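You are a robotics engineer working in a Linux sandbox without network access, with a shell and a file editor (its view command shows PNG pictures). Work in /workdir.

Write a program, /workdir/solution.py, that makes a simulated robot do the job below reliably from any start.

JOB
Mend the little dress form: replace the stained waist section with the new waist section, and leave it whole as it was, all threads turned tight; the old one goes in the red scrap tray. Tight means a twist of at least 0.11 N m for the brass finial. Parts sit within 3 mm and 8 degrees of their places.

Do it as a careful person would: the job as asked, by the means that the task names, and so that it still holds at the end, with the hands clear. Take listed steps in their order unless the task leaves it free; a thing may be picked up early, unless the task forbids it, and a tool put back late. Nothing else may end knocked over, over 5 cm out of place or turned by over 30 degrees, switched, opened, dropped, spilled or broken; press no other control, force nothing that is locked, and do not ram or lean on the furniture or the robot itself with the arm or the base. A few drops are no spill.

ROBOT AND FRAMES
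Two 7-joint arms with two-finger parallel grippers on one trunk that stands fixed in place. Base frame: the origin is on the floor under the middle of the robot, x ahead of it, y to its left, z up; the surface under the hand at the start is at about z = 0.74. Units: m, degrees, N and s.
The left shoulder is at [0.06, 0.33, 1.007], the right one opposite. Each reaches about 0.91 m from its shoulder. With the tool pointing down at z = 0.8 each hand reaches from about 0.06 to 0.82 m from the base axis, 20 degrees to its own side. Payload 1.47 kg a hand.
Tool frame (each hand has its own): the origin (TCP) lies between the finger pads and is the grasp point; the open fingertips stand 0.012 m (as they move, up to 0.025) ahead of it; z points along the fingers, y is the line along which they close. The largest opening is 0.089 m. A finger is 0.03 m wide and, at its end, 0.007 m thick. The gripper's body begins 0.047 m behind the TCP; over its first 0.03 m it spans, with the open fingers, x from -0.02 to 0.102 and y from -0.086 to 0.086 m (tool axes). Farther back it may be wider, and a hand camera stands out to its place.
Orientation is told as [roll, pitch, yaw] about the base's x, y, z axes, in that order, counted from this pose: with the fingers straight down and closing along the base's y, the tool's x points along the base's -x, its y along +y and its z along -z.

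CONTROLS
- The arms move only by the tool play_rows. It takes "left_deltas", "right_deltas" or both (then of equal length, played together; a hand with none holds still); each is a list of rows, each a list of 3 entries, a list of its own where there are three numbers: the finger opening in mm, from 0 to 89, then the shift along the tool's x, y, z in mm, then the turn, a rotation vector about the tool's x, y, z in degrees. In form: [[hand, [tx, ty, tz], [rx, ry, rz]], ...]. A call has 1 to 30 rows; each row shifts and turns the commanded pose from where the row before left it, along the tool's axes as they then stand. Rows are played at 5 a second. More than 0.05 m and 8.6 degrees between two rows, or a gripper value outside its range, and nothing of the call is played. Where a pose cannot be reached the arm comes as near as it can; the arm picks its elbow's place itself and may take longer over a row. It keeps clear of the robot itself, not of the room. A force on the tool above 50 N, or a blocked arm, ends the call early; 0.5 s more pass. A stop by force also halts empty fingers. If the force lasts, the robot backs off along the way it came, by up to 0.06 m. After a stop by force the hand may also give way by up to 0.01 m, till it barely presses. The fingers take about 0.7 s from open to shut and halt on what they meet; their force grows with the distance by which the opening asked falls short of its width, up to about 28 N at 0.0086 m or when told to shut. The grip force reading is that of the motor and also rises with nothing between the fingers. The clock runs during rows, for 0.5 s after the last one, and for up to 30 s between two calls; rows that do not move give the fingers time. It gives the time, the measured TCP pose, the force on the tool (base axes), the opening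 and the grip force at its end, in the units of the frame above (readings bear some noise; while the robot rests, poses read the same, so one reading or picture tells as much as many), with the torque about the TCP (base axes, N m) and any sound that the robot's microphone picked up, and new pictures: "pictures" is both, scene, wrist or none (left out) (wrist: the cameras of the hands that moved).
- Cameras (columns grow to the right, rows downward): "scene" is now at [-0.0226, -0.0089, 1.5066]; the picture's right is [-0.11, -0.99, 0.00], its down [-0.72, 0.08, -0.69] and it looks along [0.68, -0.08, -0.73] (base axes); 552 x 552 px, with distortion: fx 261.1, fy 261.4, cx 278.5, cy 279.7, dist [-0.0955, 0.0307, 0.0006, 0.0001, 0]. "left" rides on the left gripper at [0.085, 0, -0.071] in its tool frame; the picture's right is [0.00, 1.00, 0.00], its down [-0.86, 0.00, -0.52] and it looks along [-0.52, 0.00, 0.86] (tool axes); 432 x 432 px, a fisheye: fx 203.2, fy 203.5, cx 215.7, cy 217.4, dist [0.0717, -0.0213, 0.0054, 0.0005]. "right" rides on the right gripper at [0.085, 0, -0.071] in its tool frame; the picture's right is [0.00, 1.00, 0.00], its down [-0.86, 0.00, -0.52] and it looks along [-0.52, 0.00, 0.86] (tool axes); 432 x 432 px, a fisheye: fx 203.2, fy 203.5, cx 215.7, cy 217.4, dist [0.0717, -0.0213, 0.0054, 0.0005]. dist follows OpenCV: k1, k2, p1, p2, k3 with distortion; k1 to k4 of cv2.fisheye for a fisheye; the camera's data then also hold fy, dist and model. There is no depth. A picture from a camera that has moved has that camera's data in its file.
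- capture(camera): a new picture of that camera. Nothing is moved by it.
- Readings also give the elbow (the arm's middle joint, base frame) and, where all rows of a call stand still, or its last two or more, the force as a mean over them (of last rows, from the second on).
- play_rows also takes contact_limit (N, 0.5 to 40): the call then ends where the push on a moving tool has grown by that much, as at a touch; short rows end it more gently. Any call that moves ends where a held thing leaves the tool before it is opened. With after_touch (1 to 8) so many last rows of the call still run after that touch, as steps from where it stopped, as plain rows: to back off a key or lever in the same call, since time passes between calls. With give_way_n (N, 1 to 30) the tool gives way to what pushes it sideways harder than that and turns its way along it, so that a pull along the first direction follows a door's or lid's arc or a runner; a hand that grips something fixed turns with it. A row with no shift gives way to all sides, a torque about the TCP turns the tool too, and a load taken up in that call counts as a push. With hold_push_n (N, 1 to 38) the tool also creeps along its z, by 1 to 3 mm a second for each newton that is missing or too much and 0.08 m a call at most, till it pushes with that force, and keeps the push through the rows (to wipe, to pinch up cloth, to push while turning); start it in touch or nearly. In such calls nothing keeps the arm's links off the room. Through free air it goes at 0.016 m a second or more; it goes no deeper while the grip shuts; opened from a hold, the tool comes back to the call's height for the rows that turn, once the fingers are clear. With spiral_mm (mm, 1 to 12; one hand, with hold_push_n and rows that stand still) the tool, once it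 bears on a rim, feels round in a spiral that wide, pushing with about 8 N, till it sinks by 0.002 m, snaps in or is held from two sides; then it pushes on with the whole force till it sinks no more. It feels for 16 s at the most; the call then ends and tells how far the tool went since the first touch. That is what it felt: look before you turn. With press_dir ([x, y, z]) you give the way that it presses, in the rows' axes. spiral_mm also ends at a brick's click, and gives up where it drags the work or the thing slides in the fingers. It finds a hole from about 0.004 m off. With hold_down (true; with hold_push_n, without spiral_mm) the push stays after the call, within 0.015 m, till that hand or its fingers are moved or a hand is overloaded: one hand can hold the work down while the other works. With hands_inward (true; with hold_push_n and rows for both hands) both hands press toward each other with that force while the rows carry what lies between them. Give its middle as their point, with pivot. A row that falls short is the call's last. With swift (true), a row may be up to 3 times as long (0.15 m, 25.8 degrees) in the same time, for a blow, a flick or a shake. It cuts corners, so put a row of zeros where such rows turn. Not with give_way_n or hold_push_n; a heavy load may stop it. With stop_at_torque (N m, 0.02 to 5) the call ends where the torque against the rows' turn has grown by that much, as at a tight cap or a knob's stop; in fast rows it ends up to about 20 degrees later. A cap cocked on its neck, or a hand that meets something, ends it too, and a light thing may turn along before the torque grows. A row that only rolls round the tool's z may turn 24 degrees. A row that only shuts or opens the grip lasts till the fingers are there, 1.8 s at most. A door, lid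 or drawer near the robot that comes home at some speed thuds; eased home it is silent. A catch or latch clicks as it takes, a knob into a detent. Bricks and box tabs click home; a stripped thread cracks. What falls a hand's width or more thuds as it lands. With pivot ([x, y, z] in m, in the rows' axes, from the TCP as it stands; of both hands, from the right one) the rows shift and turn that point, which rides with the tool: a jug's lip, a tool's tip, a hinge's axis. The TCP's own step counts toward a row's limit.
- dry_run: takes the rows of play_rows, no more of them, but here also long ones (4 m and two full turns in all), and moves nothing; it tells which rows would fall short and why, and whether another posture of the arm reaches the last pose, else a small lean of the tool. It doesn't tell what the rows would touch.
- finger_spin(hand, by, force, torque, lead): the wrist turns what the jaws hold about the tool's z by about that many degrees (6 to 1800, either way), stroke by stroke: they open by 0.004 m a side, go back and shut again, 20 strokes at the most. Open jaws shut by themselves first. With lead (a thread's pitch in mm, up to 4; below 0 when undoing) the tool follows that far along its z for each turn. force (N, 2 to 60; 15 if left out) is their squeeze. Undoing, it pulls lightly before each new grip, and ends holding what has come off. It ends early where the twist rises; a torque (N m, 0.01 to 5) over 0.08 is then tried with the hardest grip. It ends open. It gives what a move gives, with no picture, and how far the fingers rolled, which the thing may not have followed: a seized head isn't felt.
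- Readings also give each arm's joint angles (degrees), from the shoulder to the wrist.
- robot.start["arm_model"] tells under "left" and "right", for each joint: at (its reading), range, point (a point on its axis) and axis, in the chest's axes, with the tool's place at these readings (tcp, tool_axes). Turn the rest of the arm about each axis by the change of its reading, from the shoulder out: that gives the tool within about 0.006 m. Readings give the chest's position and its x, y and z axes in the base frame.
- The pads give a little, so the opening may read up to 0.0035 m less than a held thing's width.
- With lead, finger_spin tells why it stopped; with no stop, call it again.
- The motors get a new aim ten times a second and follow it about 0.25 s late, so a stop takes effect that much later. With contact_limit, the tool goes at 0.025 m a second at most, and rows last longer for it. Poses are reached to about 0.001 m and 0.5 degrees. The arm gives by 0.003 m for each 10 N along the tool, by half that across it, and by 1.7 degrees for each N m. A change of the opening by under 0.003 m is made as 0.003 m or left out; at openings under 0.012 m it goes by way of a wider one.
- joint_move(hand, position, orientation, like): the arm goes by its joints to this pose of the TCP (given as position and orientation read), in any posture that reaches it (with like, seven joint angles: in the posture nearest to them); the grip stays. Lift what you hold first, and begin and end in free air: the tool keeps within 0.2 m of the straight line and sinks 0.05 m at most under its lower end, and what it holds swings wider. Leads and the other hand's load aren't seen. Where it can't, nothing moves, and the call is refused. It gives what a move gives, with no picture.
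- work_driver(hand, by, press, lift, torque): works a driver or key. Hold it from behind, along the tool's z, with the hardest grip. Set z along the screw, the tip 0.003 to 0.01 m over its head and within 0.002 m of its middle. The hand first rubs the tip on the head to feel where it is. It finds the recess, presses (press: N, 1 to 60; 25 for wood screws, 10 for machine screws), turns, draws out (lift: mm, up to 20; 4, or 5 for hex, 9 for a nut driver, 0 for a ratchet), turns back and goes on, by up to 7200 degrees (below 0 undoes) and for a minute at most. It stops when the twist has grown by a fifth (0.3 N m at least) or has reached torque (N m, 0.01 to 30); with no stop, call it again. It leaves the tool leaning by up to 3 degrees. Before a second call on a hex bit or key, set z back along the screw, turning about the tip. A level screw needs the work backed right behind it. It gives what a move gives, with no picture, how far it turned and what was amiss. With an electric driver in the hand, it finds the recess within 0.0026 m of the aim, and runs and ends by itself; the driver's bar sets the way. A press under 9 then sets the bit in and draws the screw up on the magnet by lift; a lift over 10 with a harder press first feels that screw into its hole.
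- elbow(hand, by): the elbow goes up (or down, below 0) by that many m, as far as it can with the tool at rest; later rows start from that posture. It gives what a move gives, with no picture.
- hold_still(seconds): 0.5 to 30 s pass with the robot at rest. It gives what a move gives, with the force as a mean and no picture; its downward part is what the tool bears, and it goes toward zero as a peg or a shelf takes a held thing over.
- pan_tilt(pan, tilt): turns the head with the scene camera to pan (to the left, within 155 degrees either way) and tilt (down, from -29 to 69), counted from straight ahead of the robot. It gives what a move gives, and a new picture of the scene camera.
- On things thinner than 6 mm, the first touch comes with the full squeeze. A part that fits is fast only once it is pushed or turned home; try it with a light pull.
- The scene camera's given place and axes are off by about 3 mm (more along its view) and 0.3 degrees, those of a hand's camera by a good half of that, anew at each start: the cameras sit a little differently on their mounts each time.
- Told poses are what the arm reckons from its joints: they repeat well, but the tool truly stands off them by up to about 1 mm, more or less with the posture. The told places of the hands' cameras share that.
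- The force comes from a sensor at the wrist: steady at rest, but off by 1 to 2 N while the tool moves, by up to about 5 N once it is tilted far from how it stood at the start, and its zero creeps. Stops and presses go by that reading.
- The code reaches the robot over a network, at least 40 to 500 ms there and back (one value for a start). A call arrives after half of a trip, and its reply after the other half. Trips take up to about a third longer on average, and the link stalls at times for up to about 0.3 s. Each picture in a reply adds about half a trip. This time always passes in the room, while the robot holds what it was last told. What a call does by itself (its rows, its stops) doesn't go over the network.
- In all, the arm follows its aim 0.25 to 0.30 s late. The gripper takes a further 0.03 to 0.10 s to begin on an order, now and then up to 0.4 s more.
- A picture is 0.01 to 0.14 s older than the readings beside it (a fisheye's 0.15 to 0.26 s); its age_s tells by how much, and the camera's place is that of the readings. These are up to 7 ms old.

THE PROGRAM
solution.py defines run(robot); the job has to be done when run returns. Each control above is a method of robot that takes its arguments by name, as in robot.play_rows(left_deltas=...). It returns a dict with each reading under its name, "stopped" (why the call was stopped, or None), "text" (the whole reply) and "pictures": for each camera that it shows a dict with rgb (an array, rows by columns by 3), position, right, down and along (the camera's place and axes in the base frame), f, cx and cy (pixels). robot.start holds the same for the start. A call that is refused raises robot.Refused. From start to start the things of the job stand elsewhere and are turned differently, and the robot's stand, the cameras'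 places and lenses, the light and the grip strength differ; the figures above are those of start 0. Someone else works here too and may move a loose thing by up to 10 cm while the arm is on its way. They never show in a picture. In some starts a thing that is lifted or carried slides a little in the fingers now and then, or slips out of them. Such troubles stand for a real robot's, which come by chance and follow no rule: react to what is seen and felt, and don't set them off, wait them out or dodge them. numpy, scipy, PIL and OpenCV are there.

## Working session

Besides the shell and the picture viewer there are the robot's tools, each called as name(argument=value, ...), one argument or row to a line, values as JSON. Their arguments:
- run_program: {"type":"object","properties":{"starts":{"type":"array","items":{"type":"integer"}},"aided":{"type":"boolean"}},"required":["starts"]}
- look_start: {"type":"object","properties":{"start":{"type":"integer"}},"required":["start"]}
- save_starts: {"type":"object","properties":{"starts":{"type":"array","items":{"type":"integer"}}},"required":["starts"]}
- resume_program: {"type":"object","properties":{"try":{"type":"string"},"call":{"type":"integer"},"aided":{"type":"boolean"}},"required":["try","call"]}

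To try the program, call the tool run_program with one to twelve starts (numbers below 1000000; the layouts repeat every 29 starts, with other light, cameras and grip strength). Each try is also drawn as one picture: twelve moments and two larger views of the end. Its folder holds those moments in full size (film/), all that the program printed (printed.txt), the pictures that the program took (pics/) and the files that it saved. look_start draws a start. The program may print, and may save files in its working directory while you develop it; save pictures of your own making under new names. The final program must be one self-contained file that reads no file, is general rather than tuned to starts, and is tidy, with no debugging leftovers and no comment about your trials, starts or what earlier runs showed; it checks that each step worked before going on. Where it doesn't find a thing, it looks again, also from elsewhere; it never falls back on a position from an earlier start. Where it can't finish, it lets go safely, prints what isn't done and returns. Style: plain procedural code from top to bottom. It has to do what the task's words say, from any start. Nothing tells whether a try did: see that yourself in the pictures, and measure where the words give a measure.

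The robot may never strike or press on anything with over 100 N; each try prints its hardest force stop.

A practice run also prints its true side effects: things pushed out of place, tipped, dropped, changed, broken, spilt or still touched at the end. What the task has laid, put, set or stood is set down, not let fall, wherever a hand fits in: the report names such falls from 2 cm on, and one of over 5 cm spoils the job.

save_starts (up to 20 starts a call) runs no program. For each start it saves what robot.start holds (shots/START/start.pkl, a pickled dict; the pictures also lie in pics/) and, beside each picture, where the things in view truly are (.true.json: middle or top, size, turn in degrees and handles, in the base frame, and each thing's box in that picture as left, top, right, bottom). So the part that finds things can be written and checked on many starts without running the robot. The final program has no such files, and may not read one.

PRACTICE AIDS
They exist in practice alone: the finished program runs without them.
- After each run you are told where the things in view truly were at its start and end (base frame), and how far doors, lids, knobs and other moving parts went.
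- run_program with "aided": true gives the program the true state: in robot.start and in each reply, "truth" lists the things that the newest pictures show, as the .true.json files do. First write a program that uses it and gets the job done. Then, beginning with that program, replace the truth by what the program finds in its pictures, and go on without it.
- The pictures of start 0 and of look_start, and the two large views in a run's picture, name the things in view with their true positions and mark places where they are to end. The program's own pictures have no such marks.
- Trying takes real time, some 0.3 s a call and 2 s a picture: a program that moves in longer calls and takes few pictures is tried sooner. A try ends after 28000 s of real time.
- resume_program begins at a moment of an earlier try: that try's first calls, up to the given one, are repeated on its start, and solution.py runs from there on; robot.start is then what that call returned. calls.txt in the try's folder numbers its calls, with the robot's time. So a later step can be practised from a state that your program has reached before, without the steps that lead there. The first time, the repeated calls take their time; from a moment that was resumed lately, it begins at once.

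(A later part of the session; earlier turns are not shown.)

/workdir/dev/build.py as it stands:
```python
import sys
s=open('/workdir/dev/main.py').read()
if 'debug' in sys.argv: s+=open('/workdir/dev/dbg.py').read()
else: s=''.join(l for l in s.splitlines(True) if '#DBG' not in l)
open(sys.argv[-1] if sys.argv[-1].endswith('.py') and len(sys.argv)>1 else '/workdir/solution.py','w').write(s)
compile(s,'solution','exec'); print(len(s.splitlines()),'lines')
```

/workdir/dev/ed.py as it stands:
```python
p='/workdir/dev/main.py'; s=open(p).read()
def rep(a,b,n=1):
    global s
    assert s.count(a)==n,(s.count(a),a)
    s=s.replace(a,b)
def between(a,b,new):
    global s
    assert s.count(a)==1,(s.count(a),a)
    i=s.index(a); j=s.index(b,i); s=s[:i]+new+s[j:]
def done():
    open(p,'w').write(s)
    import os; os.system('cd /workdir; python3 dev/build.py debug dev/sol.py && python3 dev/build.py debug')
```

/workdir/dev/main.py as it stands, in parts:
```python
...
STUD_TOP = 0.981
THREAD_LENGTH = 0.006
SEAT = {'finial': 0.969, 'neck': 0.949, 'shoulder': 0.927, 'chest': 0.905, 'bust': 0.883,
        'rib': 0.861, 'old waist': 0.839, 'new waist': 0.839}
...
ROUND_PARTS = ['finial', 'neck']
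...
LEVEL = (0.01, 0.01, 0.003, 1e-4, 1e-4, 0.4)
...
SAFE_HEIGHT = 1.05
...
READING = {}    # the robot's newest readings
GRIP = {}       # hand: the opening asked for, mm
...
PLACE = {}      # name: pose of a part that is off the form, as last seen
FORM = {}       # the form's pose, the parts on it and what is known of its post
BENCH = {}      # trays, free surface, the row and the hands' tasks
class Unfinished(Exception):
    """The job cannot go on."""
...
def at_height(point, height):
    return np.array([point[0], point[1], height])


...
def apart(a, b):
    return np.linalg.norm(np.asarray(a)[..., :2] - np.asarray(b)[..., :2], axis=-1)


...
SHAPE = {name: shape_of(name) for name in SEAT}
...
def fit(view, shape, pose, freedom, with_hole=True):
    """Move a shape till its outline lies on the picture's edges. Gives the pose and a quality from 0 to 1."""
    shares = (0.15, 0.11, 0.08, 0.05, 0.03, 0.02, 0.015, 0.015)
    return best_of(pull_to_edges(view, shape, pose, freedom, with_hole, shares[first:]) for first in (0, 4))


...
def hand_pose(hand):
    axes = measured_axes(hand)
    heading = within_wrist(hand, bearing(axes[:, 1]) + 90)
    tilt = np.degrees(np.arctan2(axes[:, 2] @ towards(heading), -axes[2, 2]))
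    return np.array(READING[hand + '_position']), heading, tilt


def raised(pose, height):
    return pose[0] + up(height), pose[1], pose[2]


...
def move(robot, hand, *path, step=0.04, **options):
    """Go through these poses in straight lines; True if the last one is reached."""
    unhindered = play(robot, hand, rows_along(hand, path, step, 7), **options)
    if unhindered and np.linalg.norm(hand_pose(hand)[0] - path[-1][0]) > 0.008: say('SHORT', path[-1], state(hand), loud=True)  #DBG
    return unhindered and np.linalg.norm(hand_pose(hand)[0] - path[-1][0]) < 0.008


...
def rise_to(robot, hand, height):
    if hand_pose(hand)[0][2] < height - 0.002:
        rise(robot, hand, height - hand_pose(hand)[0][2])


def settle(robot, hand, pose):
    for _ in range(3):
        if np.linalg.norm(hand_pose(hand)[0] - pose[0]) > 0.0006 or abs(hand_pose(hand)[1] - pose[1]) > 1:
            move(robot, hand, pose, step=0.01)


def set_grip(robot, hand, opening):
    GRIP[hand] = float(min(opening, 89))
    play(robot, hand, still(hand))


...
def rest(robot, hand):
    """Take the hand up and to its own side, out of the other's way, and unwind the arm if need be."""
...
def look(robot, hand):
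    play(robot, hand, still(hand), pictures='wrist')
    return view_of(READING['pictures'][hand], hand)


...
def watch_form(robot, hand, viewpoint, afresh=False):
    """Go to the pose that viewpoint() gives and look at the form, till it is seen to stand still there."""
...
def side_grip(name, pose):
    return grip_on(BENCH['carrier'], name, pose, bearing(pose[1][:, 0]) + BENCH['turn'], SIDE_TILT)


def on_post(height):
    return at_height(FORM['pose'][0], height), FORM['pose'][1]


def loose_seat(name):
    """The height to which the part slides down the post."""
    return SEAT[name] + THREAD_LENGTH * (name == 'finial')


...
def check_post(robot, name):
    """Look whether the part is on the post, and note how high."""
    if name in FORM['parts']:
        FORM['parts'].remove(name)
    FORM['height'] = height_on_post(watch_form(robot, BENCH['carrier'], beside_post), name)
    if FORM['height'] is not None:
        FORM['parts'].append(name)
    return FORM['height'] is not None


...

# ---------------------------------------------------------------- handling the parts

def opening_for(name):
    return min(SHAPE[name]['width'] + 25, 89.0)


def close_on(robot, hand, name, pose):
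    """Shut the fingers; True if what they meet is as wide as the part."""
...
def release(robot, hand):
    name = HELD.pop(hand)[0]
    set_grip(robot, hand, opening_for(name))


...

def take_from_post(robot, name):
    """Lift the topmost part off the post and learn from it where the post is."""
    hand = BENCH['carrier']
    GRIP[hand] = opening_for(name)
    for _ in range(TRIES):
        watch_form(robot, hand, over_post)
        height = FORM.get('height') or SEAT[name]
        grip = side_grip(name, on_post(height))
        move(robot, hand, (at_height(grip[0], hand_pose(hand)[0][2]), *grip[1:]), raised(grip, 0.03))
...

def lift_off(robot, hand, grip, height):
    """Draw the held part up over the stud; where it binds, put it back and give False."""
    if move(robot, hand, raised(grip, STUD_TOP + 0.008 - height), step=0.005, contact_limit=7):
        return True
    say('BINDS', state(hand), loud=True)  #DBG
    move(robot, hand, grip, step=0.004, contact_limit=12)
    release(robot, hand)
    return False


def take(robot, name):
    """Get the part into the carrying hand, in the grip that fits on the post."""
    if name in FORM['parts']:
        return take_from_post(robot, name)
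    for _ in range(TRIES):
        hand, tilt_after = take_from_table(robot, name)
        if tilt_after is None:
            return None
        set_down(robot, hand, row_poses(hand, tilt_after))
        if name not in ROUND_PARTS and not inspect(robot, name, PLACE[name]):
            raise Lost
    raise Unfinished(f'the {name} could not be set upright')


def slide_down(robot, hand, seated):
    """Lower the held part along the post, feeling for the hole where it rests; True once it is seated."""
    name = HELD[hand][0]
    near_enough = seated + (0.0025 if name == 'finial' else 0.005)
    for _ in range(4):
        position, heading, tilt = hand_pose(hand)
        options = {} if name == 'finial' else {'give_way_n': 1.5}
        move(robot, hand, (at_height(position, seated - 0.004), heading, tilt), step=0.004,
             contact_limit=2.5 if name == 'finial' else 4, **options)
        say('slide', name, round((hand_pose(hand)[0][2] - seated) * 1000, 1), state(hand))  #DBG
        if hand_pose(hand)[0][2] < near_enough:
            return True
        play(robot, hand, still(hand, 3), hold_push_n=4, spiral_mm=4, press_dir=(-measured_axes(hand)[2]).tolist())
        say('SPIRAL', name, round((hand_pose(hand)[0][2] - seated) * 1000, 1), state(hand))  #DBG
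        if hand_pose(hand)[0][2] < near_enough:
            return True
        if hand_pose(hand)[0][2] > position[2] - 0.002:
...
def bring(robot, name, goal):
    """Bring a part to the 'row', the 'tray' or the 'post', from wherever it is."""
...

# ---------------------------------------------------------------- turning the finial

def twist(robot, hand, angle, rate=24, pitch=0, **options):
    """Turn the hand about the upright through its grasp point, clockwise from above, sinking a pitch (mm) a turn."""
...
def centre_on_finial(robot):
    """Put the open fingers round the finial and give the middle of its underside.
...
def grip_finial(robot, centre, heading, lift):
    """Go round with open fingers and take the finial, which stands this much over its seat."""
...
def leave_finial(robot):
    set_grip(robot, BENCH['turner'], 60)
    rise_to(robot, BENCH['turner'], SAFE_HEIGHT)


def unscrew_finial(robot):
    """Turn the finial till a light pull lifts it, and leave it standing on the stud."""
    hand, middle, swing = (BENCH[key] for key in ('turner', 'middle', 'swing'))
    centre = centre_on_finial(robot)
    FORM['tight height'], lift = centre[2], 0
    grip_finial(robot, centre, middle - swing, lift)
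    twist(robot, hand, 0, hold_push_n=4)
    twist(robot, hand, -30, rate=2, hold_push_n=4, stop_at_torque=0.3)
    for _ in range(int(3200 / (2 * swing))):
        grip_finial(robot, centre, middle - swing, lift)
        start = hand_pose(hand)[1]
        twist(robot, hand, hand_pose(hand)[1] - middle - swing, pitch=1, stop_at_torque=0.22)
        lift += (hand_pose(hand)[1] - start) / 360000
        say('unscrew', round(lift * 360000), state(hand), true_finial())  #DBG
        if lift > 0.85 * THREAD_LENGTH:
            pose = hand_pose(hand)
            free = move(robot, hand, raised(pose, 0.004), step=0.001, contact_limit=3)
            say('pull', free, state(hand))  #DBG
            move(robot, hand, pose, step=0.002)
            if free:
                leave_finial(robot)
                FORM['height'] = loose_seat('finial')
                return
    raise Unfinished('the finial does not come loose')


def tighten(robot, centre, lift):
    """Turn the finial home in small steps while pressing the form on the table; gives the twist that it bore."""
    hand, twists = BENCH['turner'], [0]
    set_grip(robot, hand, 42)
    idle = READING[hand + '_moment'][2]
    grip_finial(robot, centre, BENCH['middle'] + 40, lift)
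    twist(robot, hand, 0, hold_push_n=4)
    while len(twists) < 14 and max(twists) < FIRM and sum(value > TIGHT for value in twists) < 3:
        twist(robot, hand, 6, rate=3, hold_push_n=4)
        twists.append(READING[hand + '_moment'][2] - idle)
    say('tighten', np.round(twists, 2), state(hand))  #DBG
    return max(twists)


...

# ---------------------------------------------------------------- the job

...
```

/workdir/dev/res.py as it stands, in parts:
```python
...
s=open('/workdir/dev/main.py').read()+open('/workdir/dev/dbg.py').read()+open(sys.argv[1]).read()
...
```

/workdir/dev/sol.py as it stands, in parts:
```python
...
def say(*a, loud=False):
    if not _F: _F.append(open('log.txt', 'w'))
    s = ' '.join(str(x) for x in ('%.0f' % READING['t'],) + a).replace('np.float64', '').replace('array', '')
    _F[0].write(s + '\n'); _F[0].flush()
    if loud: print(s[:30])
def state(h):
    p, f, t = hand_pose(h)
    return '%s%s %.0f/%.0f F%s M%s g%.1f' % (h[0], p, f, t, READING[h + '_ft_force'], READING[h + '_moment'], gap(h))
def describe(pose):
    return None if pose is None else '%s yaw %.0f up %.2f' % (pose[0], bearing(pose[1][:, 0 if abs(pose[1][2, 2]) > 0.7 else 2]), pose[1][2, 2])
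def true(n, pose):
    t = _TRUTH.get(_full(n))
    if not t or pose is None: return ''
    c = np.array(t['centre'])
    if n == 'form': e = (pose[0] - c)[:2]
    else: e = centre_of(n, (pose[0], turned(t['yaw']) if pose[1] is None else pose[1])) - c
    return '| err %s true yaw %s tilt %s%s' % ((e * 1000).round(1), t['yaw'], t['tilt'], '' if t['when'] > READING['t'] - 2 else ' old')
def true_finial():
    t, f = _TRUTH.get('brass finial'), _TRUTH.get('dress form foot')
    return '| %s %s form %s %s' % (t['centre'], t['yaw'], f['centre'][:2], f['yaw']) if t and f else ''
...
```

```bash
cd /workdir && grep -l BINDS runs/*/log.txt; for r in runs/040_* runs/035_*; do echo "$r $(grep -E ' pull | unscrew' $r/log.txt | tail -3 | cut -c1-48 | tr '\n' '|') $(grep -m1 'top finial' $r/log.txt | cut -c15-42)"; done; cat > dev/x5.py <<'EOF'

def go(robot):
    hand = BENCH['turner']
    def rel(tag):
        look(robot, hand)
        t, f = _TRUTH['brass finial'], _TRUTH['dress form foot']
        print(tag, t['centre'], t['yaw'], t['tilt'], f['yaw'], state(hand)[:24], READING[hand + '_ft_force'])
    rel('up')
    pose = raised(hand_pose(hand), -0.0036)
    move(robot, hand, pose, step=0.002)
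    rel('down')
    set_grip(robot, hand, 60)
    rel('open')
    set_grip(robot, hand, 13)
    rel('shut')
    print(move(robot, hand, raised(pose, 0.004), step=0.001, contact_limit=3))
    rel('pull')
EOF
python3 dev/res.py dev/x5.py 040_start37:133.4; grep -E ' 1(3[0-9]|4[0-9])\.' runs/040_start37/calls.txt
```

```text
runs/040_start37/log.txt
runs/040_start32 120 pull False l[0.5004 0.0874 1.0025] 92/0 F[-1|130 unscrew 2159 l[0.4999 0.0881 1.0037] 91/-0 F|132 pull True l[0.4999 0.0882 1.0066] 91/-0 F[0.|  [0.4978 0.0898 0.9772] yaw 
runs/040_start36 122 pull False l[0.6635 0.0896 1.0027] 98/-0 F[-|132 unscrew 2162 l[0.664  0.0895 1.0023] 98/-0 F|133 pull True l[0.6639 0.0894 1.0068] 98/-0 F[-0|  [0.6632 0.0898 0.9775] yaw 
runs/040_start37 120 pull False l[0.5132 0.0107 1.0021] 85/0 F[-0|132 unscrew 2159 l[0.5135 0.0109 1.0042] 85/0 F[|133 pull True l[0.5134 0.0107 1.0078] 85/0 F[0.2|  [0.5126 0.0114 0.9758] yaw 
runs/040_start38 134 pull False l[0.6531 0.1746 1.0026] 106/0 F[-|145 unscrew 2160 l[0.6528 0.1753 1.0028] 106/0 F|146 pull True l[0.6529 0.1746 1.0063] 105/0 F[-0|  [0.652  0.1741 0.9752] yaw 
runs/040_start42 119 pull False l[0.4994 0.1538 1.0013] 98/-0 F[-|128 unscrew 2160 l[0.4996 0.1534 1.003 ] 99/0 F[|129 pull True l[0.4998 0.1534 1.0065] 99/0 F[-0.|  [0.5004 0.1538 0.9757] yaw 
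runs/040_start43 148 pull False l[0.602  0.1105 1.0018] 98/-0 F[-|158 unscrew 2161 l[0.6023 0.1109 1.0037] 98/-0 F|160 pull True l[0.6022 0.1112 1.0069] 98/-0 F[0.|  [0.6021 0.1076 0.9751] yaw 
runs/040_start47 130 pull False l[0.6204 0.1693 1.0029] 104/0 F[0|140 unscrew 2159 l[0.6208 0.169  1.0027] 104/-0 |142 pull True l[0.6205 0.1693 1.0071] 104/-0 F[-|  [0.618  0.1701 0.9769] yaw 
runs/040_start48 131 pull False l[0.6612 0.1476 1.0028] 103/0 F[-|143 unscrew 2161 l[0.6611 0.1474 1.0021] 103/0 F|145 pull True l[0.6614 0.1474 1.0063] 103/0 F[-0|  [0.66   0.1486 0.9782] yaw 
runs/040_start69 264 pull False r[ 0.6651 -0.0229  1.0059] 82/20 |275 unscrew 2203 r[ 0.6657 -0.0233  1.007 ] 82/2|276 pull True r[ 0.6653 -0.0229  1.0101] 82/20 F|  [ 0.6674 -0.0223  0.9755] y
runs/040_start70 116 pull False l[0.6461 0.1211 1.0029] 101/0 F[-|124 unscrew 2161 l[0.646  0.1215 1.003 ] 101/-0 |126 pull True l[0.646  0.1214 1.0068] 100/-0 F[0|  [0.648  0.123  0.9764] yaw 
runs/040_start73 263 pull False l[0.7212 0.1714 1.0056] 42/20 F[-|274 unscrew 2204 l[0.7206 0.1716 1.0056] 42/20 F|276 pull True l[0.7205 0.1719 1.0095] 42/20 F[-0|  [0.7211 0.171  0.976 ] yaw 
runs/040_start75 124 pull False l[0.6617 0.1756 1.002 ] 106/-0 F[|133 unscrew 2162 l[0.6613 0.1761 1.003 ] 106/-0 |134 pull True l[0.6615 0.1762 1.0074] 106/-0 F[-|  [0.6619 0.1767 0.9757] yaw 
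runs/035_start29 136 pull False l[0.5861 0.0074 1.0022] 88/-0 F[-|148 unscrew 2160 l[0.5862 0.008  1.003 ] 88/0 F[|150 pull True l[0.5863 0.0082 1.0071] 88/0 F[-0.|  [0.586  0.0078 0.9755] yaw 
runs/035_start30 121 pull False l[0.5593 0.0288 1.002 ] 89/0 F[-0|130 unscrew 2162 l[0.5595 0.029  1.0034] 89/0 F[|131 pull True l[0.5591 0.0287 1.0072] 89/-0 F[0.|  [0.5606 0.0314 0.9768] yaw 
runs/035_start31 125 pull False r[ 0.4709 -0.0198  1.0023] 158/0 |136 unscrew 2161 r[ 0.4716 -0.0197  1.003 ] 157/|138 pull True r[ 0.4714 -0.0194  1.0071] 157/0 F|  [ 0.4699 -0.0192  0.9754] y
runs/035_start33 130 pull False l[0.618  0.1274 1.002 ] 100/-0 F[|139 unscrew 2160 l[0.6175 0.1278 1.0032] 100/-0 |140 pull True l[0.6175 0.1278 1.0068] 100/0 F[0.|  [0.6169 0.1298 0.9747] yaw 
runs/035_start34 145 pull False l[0.5196 0.1399 1.0025] 98/-0 F[-|158 unscrew 2158 l[0.5194 0.1405 1.0026] 97/-0 F|159 pull True l[0.5196 0.1408 1.0063] 97/-0 F[0.|  [0.5188 0.141  0.9757] yaw 
runs/035_start35 132 pull False l[0.6331 0.1757 1.0021] 105/-0 F[|142 unscrew 2161 l[0.6332 0.1749 1.0031] 105/-0 |144 pull True l[0.6332 0.1747 1.0071] 105/0 F[-0|  [0.6337 0.1763 0.9759] yaw 
runs/035_start39 148 pull False l[0.584  0.1352 1.0016] 100/-0 F[|158 unscrew 2161 l[0.5838 0.1356 1.003 ] 100/-0 |160 pull True l[0.5838 0.1356 1.0067] 100/-0 F[0|  [0.5852 0.1375 0.9766] yaw 
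runs/035_start40 284 pull False r[ 0.6656 -0.023   1.0074] 82/20 |296 unscrew 2204 r[ 0.6657 -0.0236  1.0057] 82/2|298 pull True r[ 0.6654 -0.023   1.0093] 82/20 F|  [ 0.6674 -0.0223  0.9761] y
runs/035_start41 116 pull False l[0.6459 0.1209 1.0024] 100/0 F[0|126 unscrew 2160 l[0.646  0.1207 1.0027] 100/-0 |128 pull True l[0.6457 0.1207 1.0064] 100/-0 F[0|  [0.6467 0.1199 0.9769] yaw 
runs/035_start44 275 pull False l[0.7193 0.1725 1.006 ] 42/20 F[-|289 unscrew 2200 l[0.7203 0.1725 1.0066] 41/20 F|291 pull True l[0.7202 0.1724 1.0107] 41/20 F[0.|  [0.7187 0.1711 0.9755] yaw 
runs/035_start45 133 pull False l[0.6374 0.1086 1.0021] 99/0 F[0.|144 unscrew 2161 l[0.6375 0.1085 1.002 ] 99/-0 F|146 pull True l[0.6374 0.1084 1.0062] 99/-0 F[-0|  [0.6371 0.1083 0.9745] yaw 
runs/035_start46 126 pull False l[0.6616 0.1758 1.002 ] 106/0 F[-|136 unscrew 2160 l[0.6617 0.1756 1.0024] 106/-0 |137 pull True l[0.6616 0.1757 1.0056] 106/-0 F[0|  [0.6624 0.1761 0.9747] yaw 
040_start37 t 133.4 call ['80', '133.4', 's', 'play_rows']
79 131.7 s play_rows
80 133.4 s play_rows
81 134.6 s play_rows
82 135.7 s play_rows
83 136.9 s play_rows
84 137.1 s dry_run
85 142.8 s play_rows
86 143.7 s play_rows
87 144.9 s play_rows
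88 146.8 s play_rows
89 147.6 s play_rows
90 148.8 s play_rows
```

resume_program(
  try="040_start37",
  call=80,
  aided=true,
)

```text
start 37: the program ran to its end; ended at 143 s after 9 calls; force stops 0; side effects: form finial is still touched; picture: runs/041_start37/film.png
truly, at the start (base frame, m): dress form foot middle [0.513, 0.011, 0.86], turned -75.0 degrees; seat section middle [0.515, 0.011, 0.806], turned -75.0 degrees; hip section middle [0.515, 0.011, 0.828], turned -75.0 degrees; new waist section middle [0.574, 0.205, 0.755], turned -102.0 degrees; rib section middle [0.511, 0.01, 0.872], turned -75.0 degrees; bust section middle [0.509, 0.009, 0.894], turned -75.0 degrees; chest section middle [0.51, 0.01, 0.916], turned -75.0 degrees; shoulder section middle [0.514, 0.011, 0.938], turned -75.0 degrees; neck block middle [0.513, 0.011, 0.959], turned -75.0 degrees; brass finial middle [0.513, 0.011, 0.986], turned -75.0 degrees; stained waist section middle [0.513, 0.011, 0.85], turned -75.0 degrees; red scrap tray top [0.501, -0.17, 0.744], turned -94.0 degrees; red scrap tray middle [0.501, -0.17, 0.752], turned -94.0 degrees
truly, at the end (base frame, m): dress form foot middle [0.513, 0.011, 0.86], turned -75.0 degrees; seat section middle [0.515, 0.011, 0.806], turned -75.0 degrees; hip section middle [0.515, 0.011, 0.828], turned -75.0 degrees; new waist section middle [0.574, 0.205, 0.755], turned -102.0 degrees; rib section middle [0.51, 0.01, 0.872], turned -75.0 degrees; bust section middle [0.509, 0.009, 0.894], turned -75.0 degrees; chest section middle [0.51, 0.01, 0.916], turned -75.0 degrees; shoulder section middle [0.514, 0.011, 0.938], turned -75.0 degrees; neck block middle [0.513, 0.011, 0.959],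 turned -75.0 degrees; brass finial middle [0.513, 0.011, 0.992], turned -52.0 degrees; stained waist section middle [0.513, 0.011, 0.85], turned -75.0 degrees; red scrap tray top [0.501, -0.17, 0.744], turned -94.0 degrees; red scrap tray middle [0.501, -0.17, 0.752], turned -94.0 degrees; green spares tray middle [0.574, 0.205, 0.746], turned -102.0 degrees
up [0.513, 0.01, 0.997] -51.0 0 -75.0 l[0.5134 0.0105 1.0077]  [0.0, 0.0, -0.8]
down [0.513, 0.01, 0.993] -51.0 0 -75.0 l[0.5135 0.0105 1.0037]  [-0.2, 0.7, -0.4]
open [0.513, 0.011, 0.992] -52.0 0 -75.0 l[0.5135 0.0103 1.0038]  [0.1, 0.0, 0.2]
shut [0.513, 0.011, 0.992] -52.0 0 -75.0 l[0.5133 0.0104 1.0039]  [-1.2, 0.6, 0.3]
False
pull [0.513, 0.011, 0.992] -52.0 0 -75.0 l[0.5133 0.0104 1.0038]  [-0.4, 0.0, 0.1]
```

```bash
cd /workdir && cat > dev/x5.py <<'EOF'

def go(robot):
    hand = BENCH['turner']
    middle, swing = BENCH['middle'], BENCH['swing']
    def rel(tag):
        look(robot, hand)
        t, f = _TRUTH['brass finial'], _TRUTH['dress form foot']
        return '%s %.3f %.0f' % (tag, t['centre'][2], t['yaw'])
    def pull():
        pose = hand_pose(hand)
        free = move(robot, hand, raised(pose, 0.004), step=0.001, contact_limit=3)
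        move(robot, hand, pose, step=0.002)
        return free
    centre = hand_pose(hand)[0].copy()
    pose = raised(hand_pose(hand), -0.0036)
    move(robot, hand, pose, step=0.002)
    grip_finial(robot, centre, middle - swing, 0.006)
    out = [rel(pull())]
    for k in range(4):
        twist(robot, hand, -10)
        set_grip(robot, hand, 42); set_grip(robot, hand, 13)
        out.append(rel(pull()))
    twist(robot, hand, -190)
    set_grip(robot, hand, 42); set_grip(robot, hand, 13)
    out.append(rel(pull()))
    print(out)
    out = []
    for k in range(12):
        twist(robot, hand, 20 if k else 3, hold_push_n=1)
        set_grip(robot, hand, 42); set_grip(robot, hand, 13)
        out.append(rel(pull()))
    print(out)
EOF
python3 dev/res.py dev/x5.py 040_start37:133.4
```

```text
040_start37 t 133.4 call ['80', '133.4', 's', 'play_rows']
```

resume_program(
  try="040_start37",
  call=80,
  aided=true,
)

```text
start 37: the program ran to its end; ended at 259 s after 112 calls; force stops 0; side effects: form finial is still touched; picture: runs/042_start37/film.png
truly, at the start (base frame, m): dress form foot middle [0.513, 0.011, 0.86], turned -75.0 degrees; seat section middle [0.515, 0.011, 0.806], turned -75.0 degrees; hip section middle [0.515, 0.011, 0.828], turned -75.0 degrees; new waist section middle [0.574, 0.205, 0.755], turned -102.0 degrees; rib section middle [0.511, 0.01, 0.872], turned -75.0 degrees; bust section middle [0.509, 0.009, 0.894], turned -75.0 degrees; chest section middle [0.51, 0.01, 0.916], turned -75.0 degrees; shoulder section middle [0.514, 0.011, 0.938], turned -75.0 degrees; neck block middle [0.513, 0.011, 0.959], turned -75.0 degrees; brass finial middle [0.513, 0.011, 0.986], turned -75.0 degrees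; stained waist section middle [0.513, 0.011, 0.85], turned -75.0 degrees; red scrap tray top [0.501, -0.17, 0.744], turned -94.0 degrees; red scrap tray middle [0.501, -0.17, 0.752], turned -94.0 degrees
truly, at the end (base frame, m): dress form foot middle [0.51, 0.004, 0.861], turned -4.0 degrees; seat section middle [0.511, 0.006, 0.806], turned -5.0 degrees; hip section middle [0.511, 0.006, 0.828], turned -5.0 degrees; new waist section middle [0.574, 0.205, 0.755], turned -102.0 degrees; rib section middle [0.51, 0.001, 0.872], turned -6.0 degrees; bust section middle [0.51, -0.001, 0.894], turned -5.0 degrees; chest section middle [0.51, 0.0, 0.916], turned -5.0 degrees; shoulder section middle [0.51, 0.005, 0.938], turned -5.0 degrees; neck block middle [0.51, 0.004, 0.959], turned -4.0 degrees; brass finial middle [0.509, 0.005, 0.991], turned 152.0 degrees; stained waist section middle [0.51, 0.004, 0.85], turned -6.0 degrees; red scrap tray top [0.501, -0.17, 0.744], turned -94.0 degrees; red scrap tray middle [0.501, -0.17, 0.752], turned -94.0 degrees; green spares tray middle [0.574, 0.205, 0.746], turned -102.0 degrees
['False 0.992 -51', 'False 0.992 -42', 'False 0.992 -42', 'False 0.992 -42', 'False 0.992 -42', 'False 0.992 22']
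['False 0.992 19', 'False 0.992 -1', 'False 0.992 -22', 'False 0.992 -42', 'False 0.993 -62', 'False 0.992 -85', 'False 0.992 -105', 'False 0.992 -128', 'False 0.992 -148', 'False 0.992 -168', 'False 0.991 172', 'False 0.991 152']
```

```bash
cd /workdir && cat > dev/x5.py <<'EOF'

def go(robot):
    hand = BENCH['turner']
    middle, swing = BENCH['middle'], BENCH['swing']
    def rel(tag):
        m = READING[hand + '_moment'][2]
        look(robot, hand)
        t, f = _TRUTH['brass finial'], _TRUTH['dress form foot']
        return '%s %.3f %.0f/%.0f %.2f' % (tag, t['centre'][2], t['yaw'], f['yaw'], m)
    def pull():
        pose = hand_pose(hand)
        free = move(robot, hand, raised(pose, 0.004), step=0.001, contact_limit=3)
        move(robot, hand, pose, step=0.002)
        return free
    centre = hand_pose(hand)[0].copy()
    pose = raised(hand_pose(hand), -0.0036)
    move(robot, hand, pose, step=0.002)
    grip_finial(robot, centre, middle, 0.006)
    out = [rel(pull())]
    twist(robot, hand, 110, pitch=1)
    out.append(rel('cw'))
    twist(robot, hand, -220, pitch=1, stop_at_torque=0.22)
    out.append(rel('ccw'))
    out.append(rel(pull()))
    print(out)
    grip_finial(robot, centre, middle - swing, 0.006)
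    out = [rel(pull())]
    twist(robot, hand, -240, pitch=1, stop_at_torque=0.22)
    out.append(rel('ccw'))
    set_grip(robot, hand, 42); set_grip(robot, hand, 13)
    out.append(rel(pull()))
    for k in range(5):
        twist(robot, hand, 3, hold_push_n=1)
        set_grip(robot, hand, 42); set_grip(robot, hand, 13)
        out.append(rel(pull()))
    print(out)
EOF
python3 dev/res.py dev/x5.py 040_start37:133.4
```

```text
040_start37 t 133.4 call ['80', '133.4', 's', 'play_rows']
```

resume_program(
  try="040_start37",
  call=80,
  aided=true,
)

```text
start 37: the program ran to its end; ended at 208 s after 59 calls; force stops 0; side effects: form finial is still touched; picture: runs/043_start37/film.png
truly, at the start (base frame, m): dress form foot middle [0.513, 0.011, 0.86], turned -75.0 degrees; seat section middle [0.515, 0.011, 0.806], turned -75.0 degrees; hip section middle [0.515, 0.011, 0.828], turned -75.0 degrees; new waist section middle [0.574, 0.205, 0.755], turned -102.0 degrees; rib section middle [0.511, 0.01, 0.872], turned -75.0 degrees; bust section middle [0.509, 0.009, 0.894], turned -75.0 degrees; chest section middle [0.51, 0.01, 0.916], turned -75.0 degrees; shoulder section middle [0.514, 0.011, 0.938], turned -75.0 degrees; neck block middle [0.513, 0.011, 0.959], turned -75.0 degrees; brass finial middle [0.513, 0.011, 0.986], turned -75.0 degrees; stained waist section middle [0.513, 0.011, 0.85], turned -75.0 degrees; red scrap tray top [0.501, -0.17, 0.744], turned -94.0 degrees; red scrap tray middle [0.501, -0.17, 0.752], turned -94.0 degrees
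truly, at the end (base frame, m): dress form foot middle [0.513, 0.011, 0.86], turned -75.0 degrees; seat section middle [0.516, 0.011, 0.806], turned -75.0 degrees; hip section middle [0.515, 0.011, 0.828], turned -75.0 degrees; new waist section middle [0.574, 0.205, 0.755], turned -102.0 degrees; rib section middle [0.51, 0.01, 0.872], turned -75.0 degrees; bust section middle [0.509, 0.009, 0.894], turned -75.0 degrees; chest section middle [0.51, 0.01, 0.916], turned -75.0 degrees; shoulder section middle [0.514, 0.011, 0.938], turned -75.0 degrees; neck block middle [0.513, 0.011, 0.959], turned -75.0 degrees; brass finial middle [0.514, 0.01, 0.993], turned -73.0 degrees; stained waist section middle [0.513, 0.011, 0.85], turned -75.0 degrees; red scrap tray top [0.501, -0.17, 0.744], turned -94.0 degrees; red scrap tray middle [0.501, -0.17, 0.752], turned -94.0 degrees; green spares tray middle [0.574, 0.205, 0.746], turned -102.0 degrees
['False 0.992 -52/-75 -0.01', 'cw 0.991 -161/-75 -0.01', 'ccw 0.992 58/-75 0.00', 'True 0.992 59/-75 0.01']
['True 0.992 59/-75 0.01', 'ccw 0.992 -62/-75 0.00', 'True 0.992 -61/-75 0.00', 'True 0.992 -64/-75 0.01', 'True 0.992 -67/-75 0.00', 'True 0.992 -69/-75 0.01', 'True 0.992 -72/-75 0.01', 'True 0.993 -73/-75 0.00']
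```

```bash
cd /workdir; for r in runs/040_*; do echo "$r $(grep -E ' tighten' $r/log.txt | cut -c1-90 | tr '\n' '|')"; done; echo; grep -E ' screw| tighten| form ' runs/040_start36/log.txt | tail -16 | cut -c1-130; echo; grep -E ' screw| tighten| form ' runs/040_start48/log.txt | awk 'NR%4==0 || /screw|tighten/' | cut -c1-110; echo; awk '$1>=500 && $1<=560 || $1>=675 && $1<=705' runs/040_start69/log.txt | cut -c1-170; echo;  awk '$1>=765 && $1<=830' runs/040_start43/log.txt | cut -c1-170
```

```text
runs/040_start32 785 tighten [0.   0.11 0.14 0.19 0.12 0.1  0.02 0.12 0.05 0.28] l[0.501  0.0871 0.9969] -4|
runs/040_start36 814 tighten [0.   0.07 0.1  0.13 0.16 0.22] l[0.6644 0.0886 0.9971] -12/0 F[0.8, -0.8, 3.6|
runs/040_start37 
runs/040_start38 859 tighten [0.   0.12 0.16 0.19 0.22] l[0.6528 0.1786 0.9974] 2/0 F[0.2, 1.4, 3.3] M[-0.0|
runs/040_start42 821 tighten [0.   0.11 0.13 0.14 0.2  0.31] l[0.4995 0.1534 0.9972] -11/0 F[1.1, 0.5, 4.8]|
runs/040_start43 1120 tighten [0.   0.09 0.07 0.12 0.14 0.16 0.18 0.3 ] l[0.597  0.1122 0.9969] -23/0 F[-0.|
runs/040_start47 791 tighten [0.   0.1  0.06 0.02 0.15 0.23] l[0.6209 0.1705 0.9977] -6/0 F[-1.2, 3.3, 5.1]|
runs/040_start48 819 tighten [0.   0.14 0.09 0.16 0.13 0.06 0.09 0.1  0.27] l[0.6598 0.1479 0.9973] -25/0 F|
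runs/040_start69 936 tighten [0.   0.02 0.   0.   0.02 0.01 0.01 0.02 0.03 0.02 0.03 0.02 0.02 0.04] r[ 0.6|971 tighten [0.   0.   0.   0.02 0.   0.02 0.01 0.04 0.01 0.02 0.   0.03 0.03 0.01] r[ 0.6|1057 tighten [ 0.   -0.02  0.01  0.01  0.02  0.01  0.03  0.02 -0.02  0.01  0.    0.01 -0.0|1119 tighten [0.   0.05 0.07 0.1  0.15 0.19 0.26] r[ 0.6652 -0.0198  1.0015] 32/20 F[-1.3,|
runs/040_start70 753 tighten [0.   0.1  0.14 0.15 0.18 0.25] l[0.646  0.1203 0.9976] -9/0 F[0.7, -1.1, 3.6]|
runs/040_start73 1045 tighten [ 0.    0.13  0.18  0.14  0.06 -0.02  0.2   0.26] l[0.7205 0.1721 0.9998] -15|
runs/040_start75 862 tighten [0.   0.11 0.15 0.2  0.28] l[0.6619 0.1759 0.9975] 2/-0 F[-0.3, -0.3, 3.6] M[0|

626 form [0.663  0.0892 0.795 ] -105.7 q0.65 
644 form [0.6627 0.0888 0.795 ] -105.7 q0.71 
674 form [0.6641 0.0891 0.795 ] -104.4 q0.66 
685 form [0.6643 0.091  0.795 ] -104.1 q0.61 
706 screw 5.2 True l[0.6639 0.0885 1.002 ] -142/0 F[-0.2, -0.1, 0.9] M[-0.01, -0.1, -0.01] g28.1 
716 screw 4.6 True l[0.6641 0.0888 1.0014] -142/-0 F[-0.2, 0.2, 2.5] M[-0.04, -0.06, -0.01] g27.2 
725 screw 3.9 True l[0.664  0.0888 1.0003] -142/0 F[-0.1, 0.2, 0.1] M[-0.02, -0.1, 0.01] g27.5 
734 screw 3.2 True l[0.6641 0.0887 1.0004] -142/0 F[-0.1, -0.1, 0.2] M[-0.08, -0.01, -0.01] g27.5 
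744 screw 2.6 True l[0.6639 0.0887 1.0003] -142/0 F[0.2, 1.0, 2.7] M[-0.09, -0.05, 0.0] g27.2 
754 screw 1.9 True l[0.6641 0.0887 0.9987] -142/0 F[-0.5, 1.3, 2.9] M[-0.06, -0.05, 0.02] g27.5 
767 screw 1.2 True l[0.664  0.0888 0.9982] -142/0 F[0.3, 0.7, -0.1] M[-0.07, 0.0, 0.01] g27.5 
781 screw 0.6 True l[0.6641 0.0887 0.9975] -142/0 F[-0.7, 0.2, 0.1] M[-0.05, -0.06, -0.01] g27.2 
794 screw -0.1 True l[0.6642 0.089  0.9974] -142/-0 F[0.7, 0.4, 0.4] M[-0.02, -0.1, 0.09] g28.1 
802 screw -0.1 False l[0.6641 0.0889 0.9978] 89/0 F[-0.2, 0.5, 0.2] M[-0.02, -0.06, -0.06] g27.2 
814 tighten [0.   0.07 0.1  0.13 0.16 0.22] l[0.6644 0.0886 0.9971] -12/0 F[0.8, -0.8, 3.6] M[-0.14, -0.03, 0.23] g27.2
820 form [0.6645 0.0906 0.795 ] -104.9 q0.67 

164 form [0.6598 0.1493 0.795 ] -103.6 q0.82 
241 form [0.6607 0.1497 0.795 ] -101.7 q0.75 
308 form [0.6601 0.1495 0.795 ] -102.5 q0.66 
370 form [0.6601 0.1503 0.795 ] -102.6 q0.72 
506 form [0.6598 0.1492 0.795 ] -100.5 q0.46 
572 form [0.6599 0.1491 0.795 ] -101.1 q0.57 
634 form [0.6603 0.1495 0.795 ] -100.8 q0.64 
699 screw 5.3 True l[0.6609 0.1479 1.0021] -137/-0 F[1.5, 0.5, 1.3] M[0.1, -0.05, 0.02] g27.6 
710 screw 4.6 True l[0.661  0.1478 1.001 ] -137/0 F[0.1, -1.3, 1.9] M[0.12, -0.04, 0.02] g27.9 
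721 screw 3.9 True l[0.6612 0.1481 1.0006] -137/-0 F[2.1, 0.0, 3.9] M[0.15, 0.04, 0.02] g27.3 
732 screw 3.3 True l[0.6616 0.1484 0.9996] -137/0 F[1.1, 1.3, 1.2] M[0.18, -0.07, 0.02] g27.6 
742 screw 2.6 True l[0.6606 0.1477 0.9995] -137/-0 F[0.1, -1.0, 1.2] M[0.18, 0.02, -0.02] g27.6 
754 screw 1.9 True l[0.6614 0.1481 0.9985] -137/0 F[0.7, -1.0, 1.6] M[0.12, 0.03, -0.01] g27.3 
767 screw 1.3 True l[0.6615 0.1483 0.9982] -138/-0 F[0.7, 1.3, 0.5] M[0.14, -0.07, -0.02] g27.6 
781 screw 0.6 True l[0.6618 0.1484 0.998 ] -137/0 F[-1.0, 0.4, 0.9] M[0.07, 0.01, -0.01] g27.6 
794 screw -0.1 True l[0.6614 0.1464 0.9979] -138/-0 F[1.9, -1.5, 1.0] M[-0.01, -0.07, 0.03] g26.7 
800 screw -0.1 False l[0.6609 0.1478 0.9984] 97/0 F[-0.9, -0.1, 1.2] M[0.0, 0.03, -0.1] g27.6 
819 tighten [0.   0.14 0.09 0.16 0.13 0.06 0.09 0.1  0.27] l[0.6598 0.1479 0.9973] -25/0 F[-2.6, -3.0, 3.7] M[
827 form [0.6569 0.1502 0.795 ] -112.6 q0.65 

504 follow new waist [0.5797 0.1415 0.7448] yaw -86 up 1.00 q0.83 
505 grip new waist l[0.5792 0.1412 0.7701] -86/0 F[0.0, -0.2, 0.3] M[0.02, 0.02, 0.0] g46.8
512 down new waist -0.2 l[0.3224 0.1802 0.766 ] -90/0 F[0.2, -0.4, 0.1] M[0.04, 0.03, 0.0] g46.8
516 follow new waist [0.3226 0.1807 0.7409] yaw -90 up 1.00 q0.90 
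520 inspect new waist [0.3212 0.1816 0.7397] yaw 95 up 1.00 q0.33 -1 
520 RECOVER new waist [0.2622 0.1807 0.8691]
526 search new waist [('[0.322  0.1813 0.7391] yaw 85 up 1.00', (0.76)), ('[0.2318 0.6969 0.7632] yaw -88 up -1.00', (0.21)), ('[0.3538 0.6972 0.7413] yaw 90 up 1.00', (0
535 inspect new waist [0.3241 0.1821 0.7408] yaw -90 up 1.00 q0.90 1 
540 take new waist left (([0.3244, 0.1921, 0.7673]), (-89.96938873353454), 60) None
541 follow new waist [0.3226 0.182  0.7388] yaw -89 up 1.00 q0.80 
545 follow new waist [0.3226 0.1823 0.7397] yaw -89 up 1.00 q0.83 
546 grip new waist l[0.3245 0.1921 0.7673] -90/60 F[0.7, -1.0, 0.7] M[0.08, 0.07, -0.07] g46.8
552 form [ 0.6682 -0.0225  0.795 ] -70.4 q0.70 
552 held new waist moved [1.7 1.2 0. ] lean 0.6 q0.70 
554 held new waist moved [ 0.1 -0.   0. ] lean 0.6 q0.65 
557 above new waist  l[ 0.6637 -0.0141  1.0121] -72/60 F[0.7, -0.7, 0.2] M[0.08, 0.08, -0.05] g46.8
559 slide new waist 126.8 l[ 0.6637 -0.0136  0.9931] -72/60 F[0.2, 0.1, 1.0] M[0.11, 0.12, -0.07] g46.8
686 SPIRAL bust 0.7 l[ 0.6539 -0.0136  0.9097] -70/62 F[7.2, 1.1, 4.5] M[0.05, -0.24, 0.01] g58.0
690 SHORT (([ 0.6566, -0.0119,  1.05  ]), (-69.58135731953078), (62.10215548637785)) l[ 0.6497 -0.018   1.0473] -71/62 F[0.5, -0.5, 0.2] M[0.03, 0.06, -0.04] g82.7
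694 form [ 0.6666 -0.0199  0.795 ] -71.5 q0.57 
694 on post bust {0.883: (0.83), 0.967: (0.03), 0.981: (0.07)}
694 ---- chest post
696 take chest left (([ 0.3235, -0.1093,  0.7668]), (-89.8927923829072), 60) None
697 follow chest [ 0.3276 -0.1194  0.7407] yaw -90 up 1.00 q0.90 
701 follow chest [ 0.3271 -0.1193  0.7402] yaw -90 up 1.00 q0.84 
702 grip chest l[ 0.324  -0.1103  0.7674] -90/60 F[0.1, -0.9, 2.1] M[0.01, 0.0, -0.06] g54.8

765 slide chest 0.3 l[0.5906 0.1166 0.9326] -63/60 F[0.7, -0.3, 0.2] M[-0.02, -0.04, 0.04] g54.5
772 form [0.5983 0.1089 0.795 ] -65.3 q0.65 
772 on post chest {0.905: (0.76), 0.967: (0.06), 0.981: (0.0)}
772 ---- shoulder post
776 take shoulder left (([ 0.3393, -0.1702,  0.7666]), (-90.13478429639275), 60) None
777 follow shoulder [ 0.2821 -0.1701  0.7397] yaw -89 up 1.00 q0.36 
777 RECOVER shoulder [ 0.3379 -0.1694  0.8267]
790 search shoulder [('[ 0.8746 -0.2831  0.7623] yaw -32 up -1.00', (0.44)), ('[ 0.5181 -0.5022  0.7405] yaw -6 up 1.00', (0.29)), ('[ 0.381  -0.5023  0.7402] yaw 0 up 1.
812 inspect shoulder [ 0.8684 -0.3043  0.7399] yaw 52 up 1.00 q0.32 1 
822 search shoulder [('[ 0.2806 -0.1585  0.7384] yaw -83 up 1.00', (0.63)), ('[ 0.8829 -0.3017  0.7423] yaw -36 up 1.00', (0.53)), ('[ 0.3553 -0.5036  0.7411] yaw -29 up 
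```

```bash
cd /workdir && cat > dev/p2.py <<'EOF'
import ed
from ed import *
between('def unscrew_finial(robot):', 'def tighten(', '''def unscrew_finial(robot, lift=0):
    """Turn the finial till a light pull lifts it, and leave it on the stud, well past the start of the thread.

    A finial that binds at the start of the thread is run in a little first.
    """
    hand, middle, swing = (BENCH[key] for key in ('turner', 'middle', 'swing'))
    centre, binds = centre_on_finial(robot), lift > 0
    if not lift:
        FORM['tight height'] = centre[2]
        grip_finial(robot, centre, middle - swing, lift)
        twist(robot, hand, 0, hold_push_n=4)
        twist(robot, hand, -30, rate=2, hold_push_n=4, stop_at_torque=0.3)
    for _ in range(int(4000 / (2 * swing))):
        near_end = lift > 0.85 * THREAD_LENGTH
        if near_end and binds:
            say('EASE', loud=True)  #DBG
            grip_finial(robot, centre, middle + swing, lift)
            twist(robot, hand, min(2 * swing, 110), pitch=1, stop_at_torque=0.15)
        grip_finial(robot, centre, middle - swing, lift)
        start = hand_pose(hand)[1]
        angle, limit = (1.5 * swing, 0.1) if near_end else (2 * swing, 0.22)
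        binds = not twist(robot, hand, -angle, pitch=1, stop_at_torque=limit)
        lift = min(lift + (hand_pose(hand)[1] - start) / 360000, THREAD_LENGTH)
        say('unscrew', round(lift * 360000), binds, state(hand), true_finial())  #DBG
        if near_end:
            position = hand_pose(hand)[0]
            free = move(robot, hand, raised(hand_pose(hand), 0.004), step=0.001, contact_limit=3)
            say('pull', free, state(hand))  #DBG
            if free:
                twist(robot, hand, -swing / 2)
            move(robot, hand, (position, *hand_pose(hand)[1:]), step=0.002)
            if free:
                leave_finial(robot)
                FORM['height'] = loose_seat('finial')
                return
    raise Unfinished('the finial does not come loose')


''')
between('def take_from_post(robot, name):', "    FORM['parts'].remove(name)\n    FORM['height'] = None", '''def lift_off(robot, hand, grip, height):
    """Draw the held part up over the stud; where it binds, put it back and give False."""
    for _ in range(3):
        start = hand_pose(hand)[0][2]
        if move(robot, hand, raised(grip, STUD_TOP + 0.008 - height), step=0.005, contact_limit=7):
            return True
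        say('BINDS', state(hand), loud=True)  #DBG
        if hand_pose(hand)[0][2] < start + 0.003:
            break
    move(robot, hand, grip, step=0.004, contact_limit=12)
    release(robot, hand)
    return False


def take_from_post(robot, name):
    """Lift the topmost part off the post and learn from it where the post is."""
    hand = BENCH['carrier']
    for _ in range(3):
        GRIP[hand], gripped = opening_for(name), False
        watch_form(robot, hand, over_post)
        height = FORM.get('height') or SEAT[name]
        grip = side_grip(name, on_post(height))
        move(robot, hand, (at_height(grip[0], hand_pose(hand)[0][2]), *grip[1:]), raised(grip, 0.03))
        if move(robot, hand, grip, step=0.005, contact_limit=3):
            pose, quality = fit(look(robot, hand), SHAPE[name], on_post(height), LEVEL, with_hole=False)
            say('top', name, describe(pose), 'q%.2f' % quality, true(name, pose))  #DBG
            if quality > 0.35 and apart(pose[0], FORM['pose'][0]) < 0.008:
                facing = FORM['pose'][1] if name in ROUND_PARTS else pose[1]
                grip = side_grip(name, (at_height(pose[0], height), facing))
                settle(robot, hand, grip)
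                gripped = close_on(robot, hand, name, (pose[0], facing))
        if gripped and lift_off(robot, hand, grip, height):
            break
        rise_to(robot, hand, SAFE_HEIGHT)
        if gripped and name == 'finial':
            rest(robot, BENCH['turner'])
            unscrew_finial(robot, THREAD_LENGTH)
    else:
        raise Lost
''')
i=ed.s.rindex('def lift_off('); j=ed.s.index('def take(robot, name):'); ed.s=ed.s[:i]+ed.s[j:]
# move the finial section before the handling section
a=ed.s.index('# ---------------------------------------------------------------- turning the finial')
b=ed.s.index('# ---------------------------------------------------------------- the job')
sec=ed.s[a:b]; ed.s=ed.s[:a]+ed.s[b:]
c=ed.s.index('# ---------------------------------------------------------------- handling the parts')
ed.s=ed.s[:c]+sec+ed.s[c:]
done()
EOF
cd dev && cp main.py main_040.py && python3 p2.py && cd .. && grep -n "^def \|^# ---" dev/main.py | sed -n '75,125p' | tr '\n' ' ' | sed 's/def //g; s/([^)]*)://g' | cut -c1-1200
cat > dev/x6.py <<'EOF'

def go(robot):
    bring(robot, 'finial', 'row')
    print(describe(PLACE['finial']), true('finial', PLACE['finial']))
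    bring(robot, 'neck', 'row')
EOF
python3 dev/res.py dev/x6.py 040_start37:143.7
```

```text
1385 lines
1385 lines
682:on_post 686:loose_seat 691:over_post 696:beside_post 702:height_on_post 716:check_post 726:look_at_front 739:inspect 754:search 765:follow 780:check_camera 789:held_pose 794:hold 799:see_held 819:# ---------------------------------------------------------------- turning the finial 821:twist 832:plan_strokes 844:centre_on_finial 871:grip_finial 883:leave_finial 888:unscrew_finial 926:tighten 940:screw_on_finial 965:# ---------------------------------------------------------------- handling the parts 967:opening_for 971:close_on 983:release 988:carrying_to 993:lowered_to 1001:row_poses 1018:tray_poses 1024:set_down 1049:ways_to_take 1078:approach 1089:take_from_table 1111:lift_off 1125:take_from_post 1163:take 1177:slide_down 1198:put_on_post 1226:recover 1238:see_tray 1244:is_at 1253:bring 1274:check_tray 1287:# ---------------------------------------------------------------- the job 1289:let_go 1302:finish 1318:run 
040_start37 t 143.7 call ['86', '143.7', 's', 'play_rows']
```

resume_program(
  try="040_start37",
  call=86,
  aided=true,
)

```text
start 37: the program ran to its end; ended at 206 s after 43 calls; force stops 0; side effects: none; picture: runs/044_start37/film.png
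truly, at the start (base frame, m): dress form foot middle [0.513, 0.011, 0.86], turned -75.0 degrees; seat section middle [0.515, 0.011, 0.806], turned -75.0 degrees; hip section middle [0.515, 0.011, 0.828], turned -75.0 degrees; new waist section middle [0.574, 0.205, 0.755], turned -102.0 degrees; rib section middle [0.511, 0.01, 0.872], turned -75.0 degrees; bust section middle [0.509, 0.009, 0.894], turned -75.0 degrees; chest section middle [0.51, 0.01, 0.916], turned -75.0 degrees; shoulder section middle [0.514, 0.011, 0.938], turned -75.0 degrees; neck block middle [0.513, 0.011, 0.959], turned -75.0 degrees; brass finial middle [0.513, 0.011, 0.986], turned -75.0 degrees; stained waist section middle [0.513, 0.011, 0.85], turned -75.0 degrees; red scrap tray top [0.501, -0.17, 0.744], turned -94.0 degrees; red scrap tray middle [0.501, -0.17, 0.752], turned -94.0 degrees
truly, at the end (base frame, m): dress form foot middle [0.513, 0.011, 0.86], turned -75.0 degrees; seat section middle [0.515, 0.011, 0.806], turned -75.0 degrees; hip section middle [0.515, 0.011, 0.828], turned -75.0 degrees; new waist section middle [0.574, 0.205, 0.755], turned -102.0 degrees; rib section middle [0.51, 0.01, 0.872], turned -75.0 degrees; bust section middle [0.509, 0.009, 0.894], turned -75.0 degrees; chest section middle [0.51, 0.01, 0.916], turned -75.0 degrees; shoulder section middle [0.514, 0.011, 0.938], turned -75.0 degrees; neck block middle [0.337, -0.316, 0.75], turned -90.0 degrees; brass finial middle [0.339, -0.384, 0.757], turned -63.0 degrees; stained waist section middle [0.513, 0.011, 0.85], turned -75.0 degrees; red scrap tray top [0.501, -0.17, 0.744], turned -94.0 degrees; red scrap tray middle [0.501, -0.17, 0.752], turned -94.0 degrees; folded blue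 t-shirt middle [0.705, -0.369, 0.771], turned -89.0 degrees; folded blue t-shirt middle [0.715, -0.365, 0.75], turned -91.0 degrees
155 BINDS l[0.5085 0.0193 1.00
[ 0.3396 -0.3833  0.7401] yaw -89 up 1.00 | err [0.6 0.8 0.1] true yaw -63.0 tilt 0
```

```bash
cd /workdir && cut -c1-170 runs/044_start37/log.txt | head -14; cat > dev/x6.py <<'EOF'

def go(robot):
    rest(robot, BENCH['turner'])
    unscrew_finial(robot, THREAD_LENGTH)
    bring(robot, 'finial', 'row')
    print(describe(PLACE['finial']), true('finial', PLACE['finial']))
EOF
python3 dev/res.py dev/x6.py 040_start37:153.6
```

```text
144 ---- finial row
146 form [0.5133 0.01   0.795 ] -74.7 q0.85 | err [ 0.3 -1. ] true yaw -75.0 tilt 0
150 top finial [0.5126 0.0109 0.9747] yaw -74 up 1.00 q0.71 | err [-0.4 -0.1 -0.3] true yaw -52.0 tilt 0
154 grip finial l[0.5107 0.0209 1.0012] -75/60 F[2.5, 1.5, -1.7] M[-0.31, -0.03, -0.02] g27.6
155 BINDS l[0.5085 0.0193 1.0067] -75/60 F[-0.7, 0.7, 3.7] M[-0.32, -0.05, -0.04] g27.6
161 held finial moved [ 0.  -0.1  0. ] lean 6.0 q0.91 | err [-0.6 -0.  -1. ] true yaw -51.0 tilt 1
161 lens shift [-0.0007  0.      0.    ]
169 down finial 0.1 l[ 0.3394 -0.3747  0.7667] -90/60 F[0.5, 1.4, -1.5] M[-0.34, 0.01, 0.0] g27.6
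173 follow finial [ 0.3396 -0.3833  0.7422] yaw -89 up 1.00 q0.90 | err [0.6 0.8 2.2] true yaw -63.0 tilt 0
173 ---- neck row
179 form [0.5141 0.0102 0.795 ] -75.4 q0.88 | err [ 1.1 -0.8] true yaw -75.0 tilt 0
183 top neck [0.5131 0.0113 0.9487] yaw -74 up 1.00 q0.79 | err [ 0.1  0.3 -0.3] true yaw -75.0 tilt 0
188 grip neck l[0.5106 0.021  0.9758] -75/60 F[-0.2, 1.3, -1.3] M[-0.28, -0.06, -0.01] g28.8
194 held neck moved [ 0.1 -0.3  0. ] lean 0.3 q0.83 | err [0.3 0.7 0.6] true yaw -75.0 tilt 0
040_start37 t 153.6 call ['94', '153.6', 's', 'play_rows']
```

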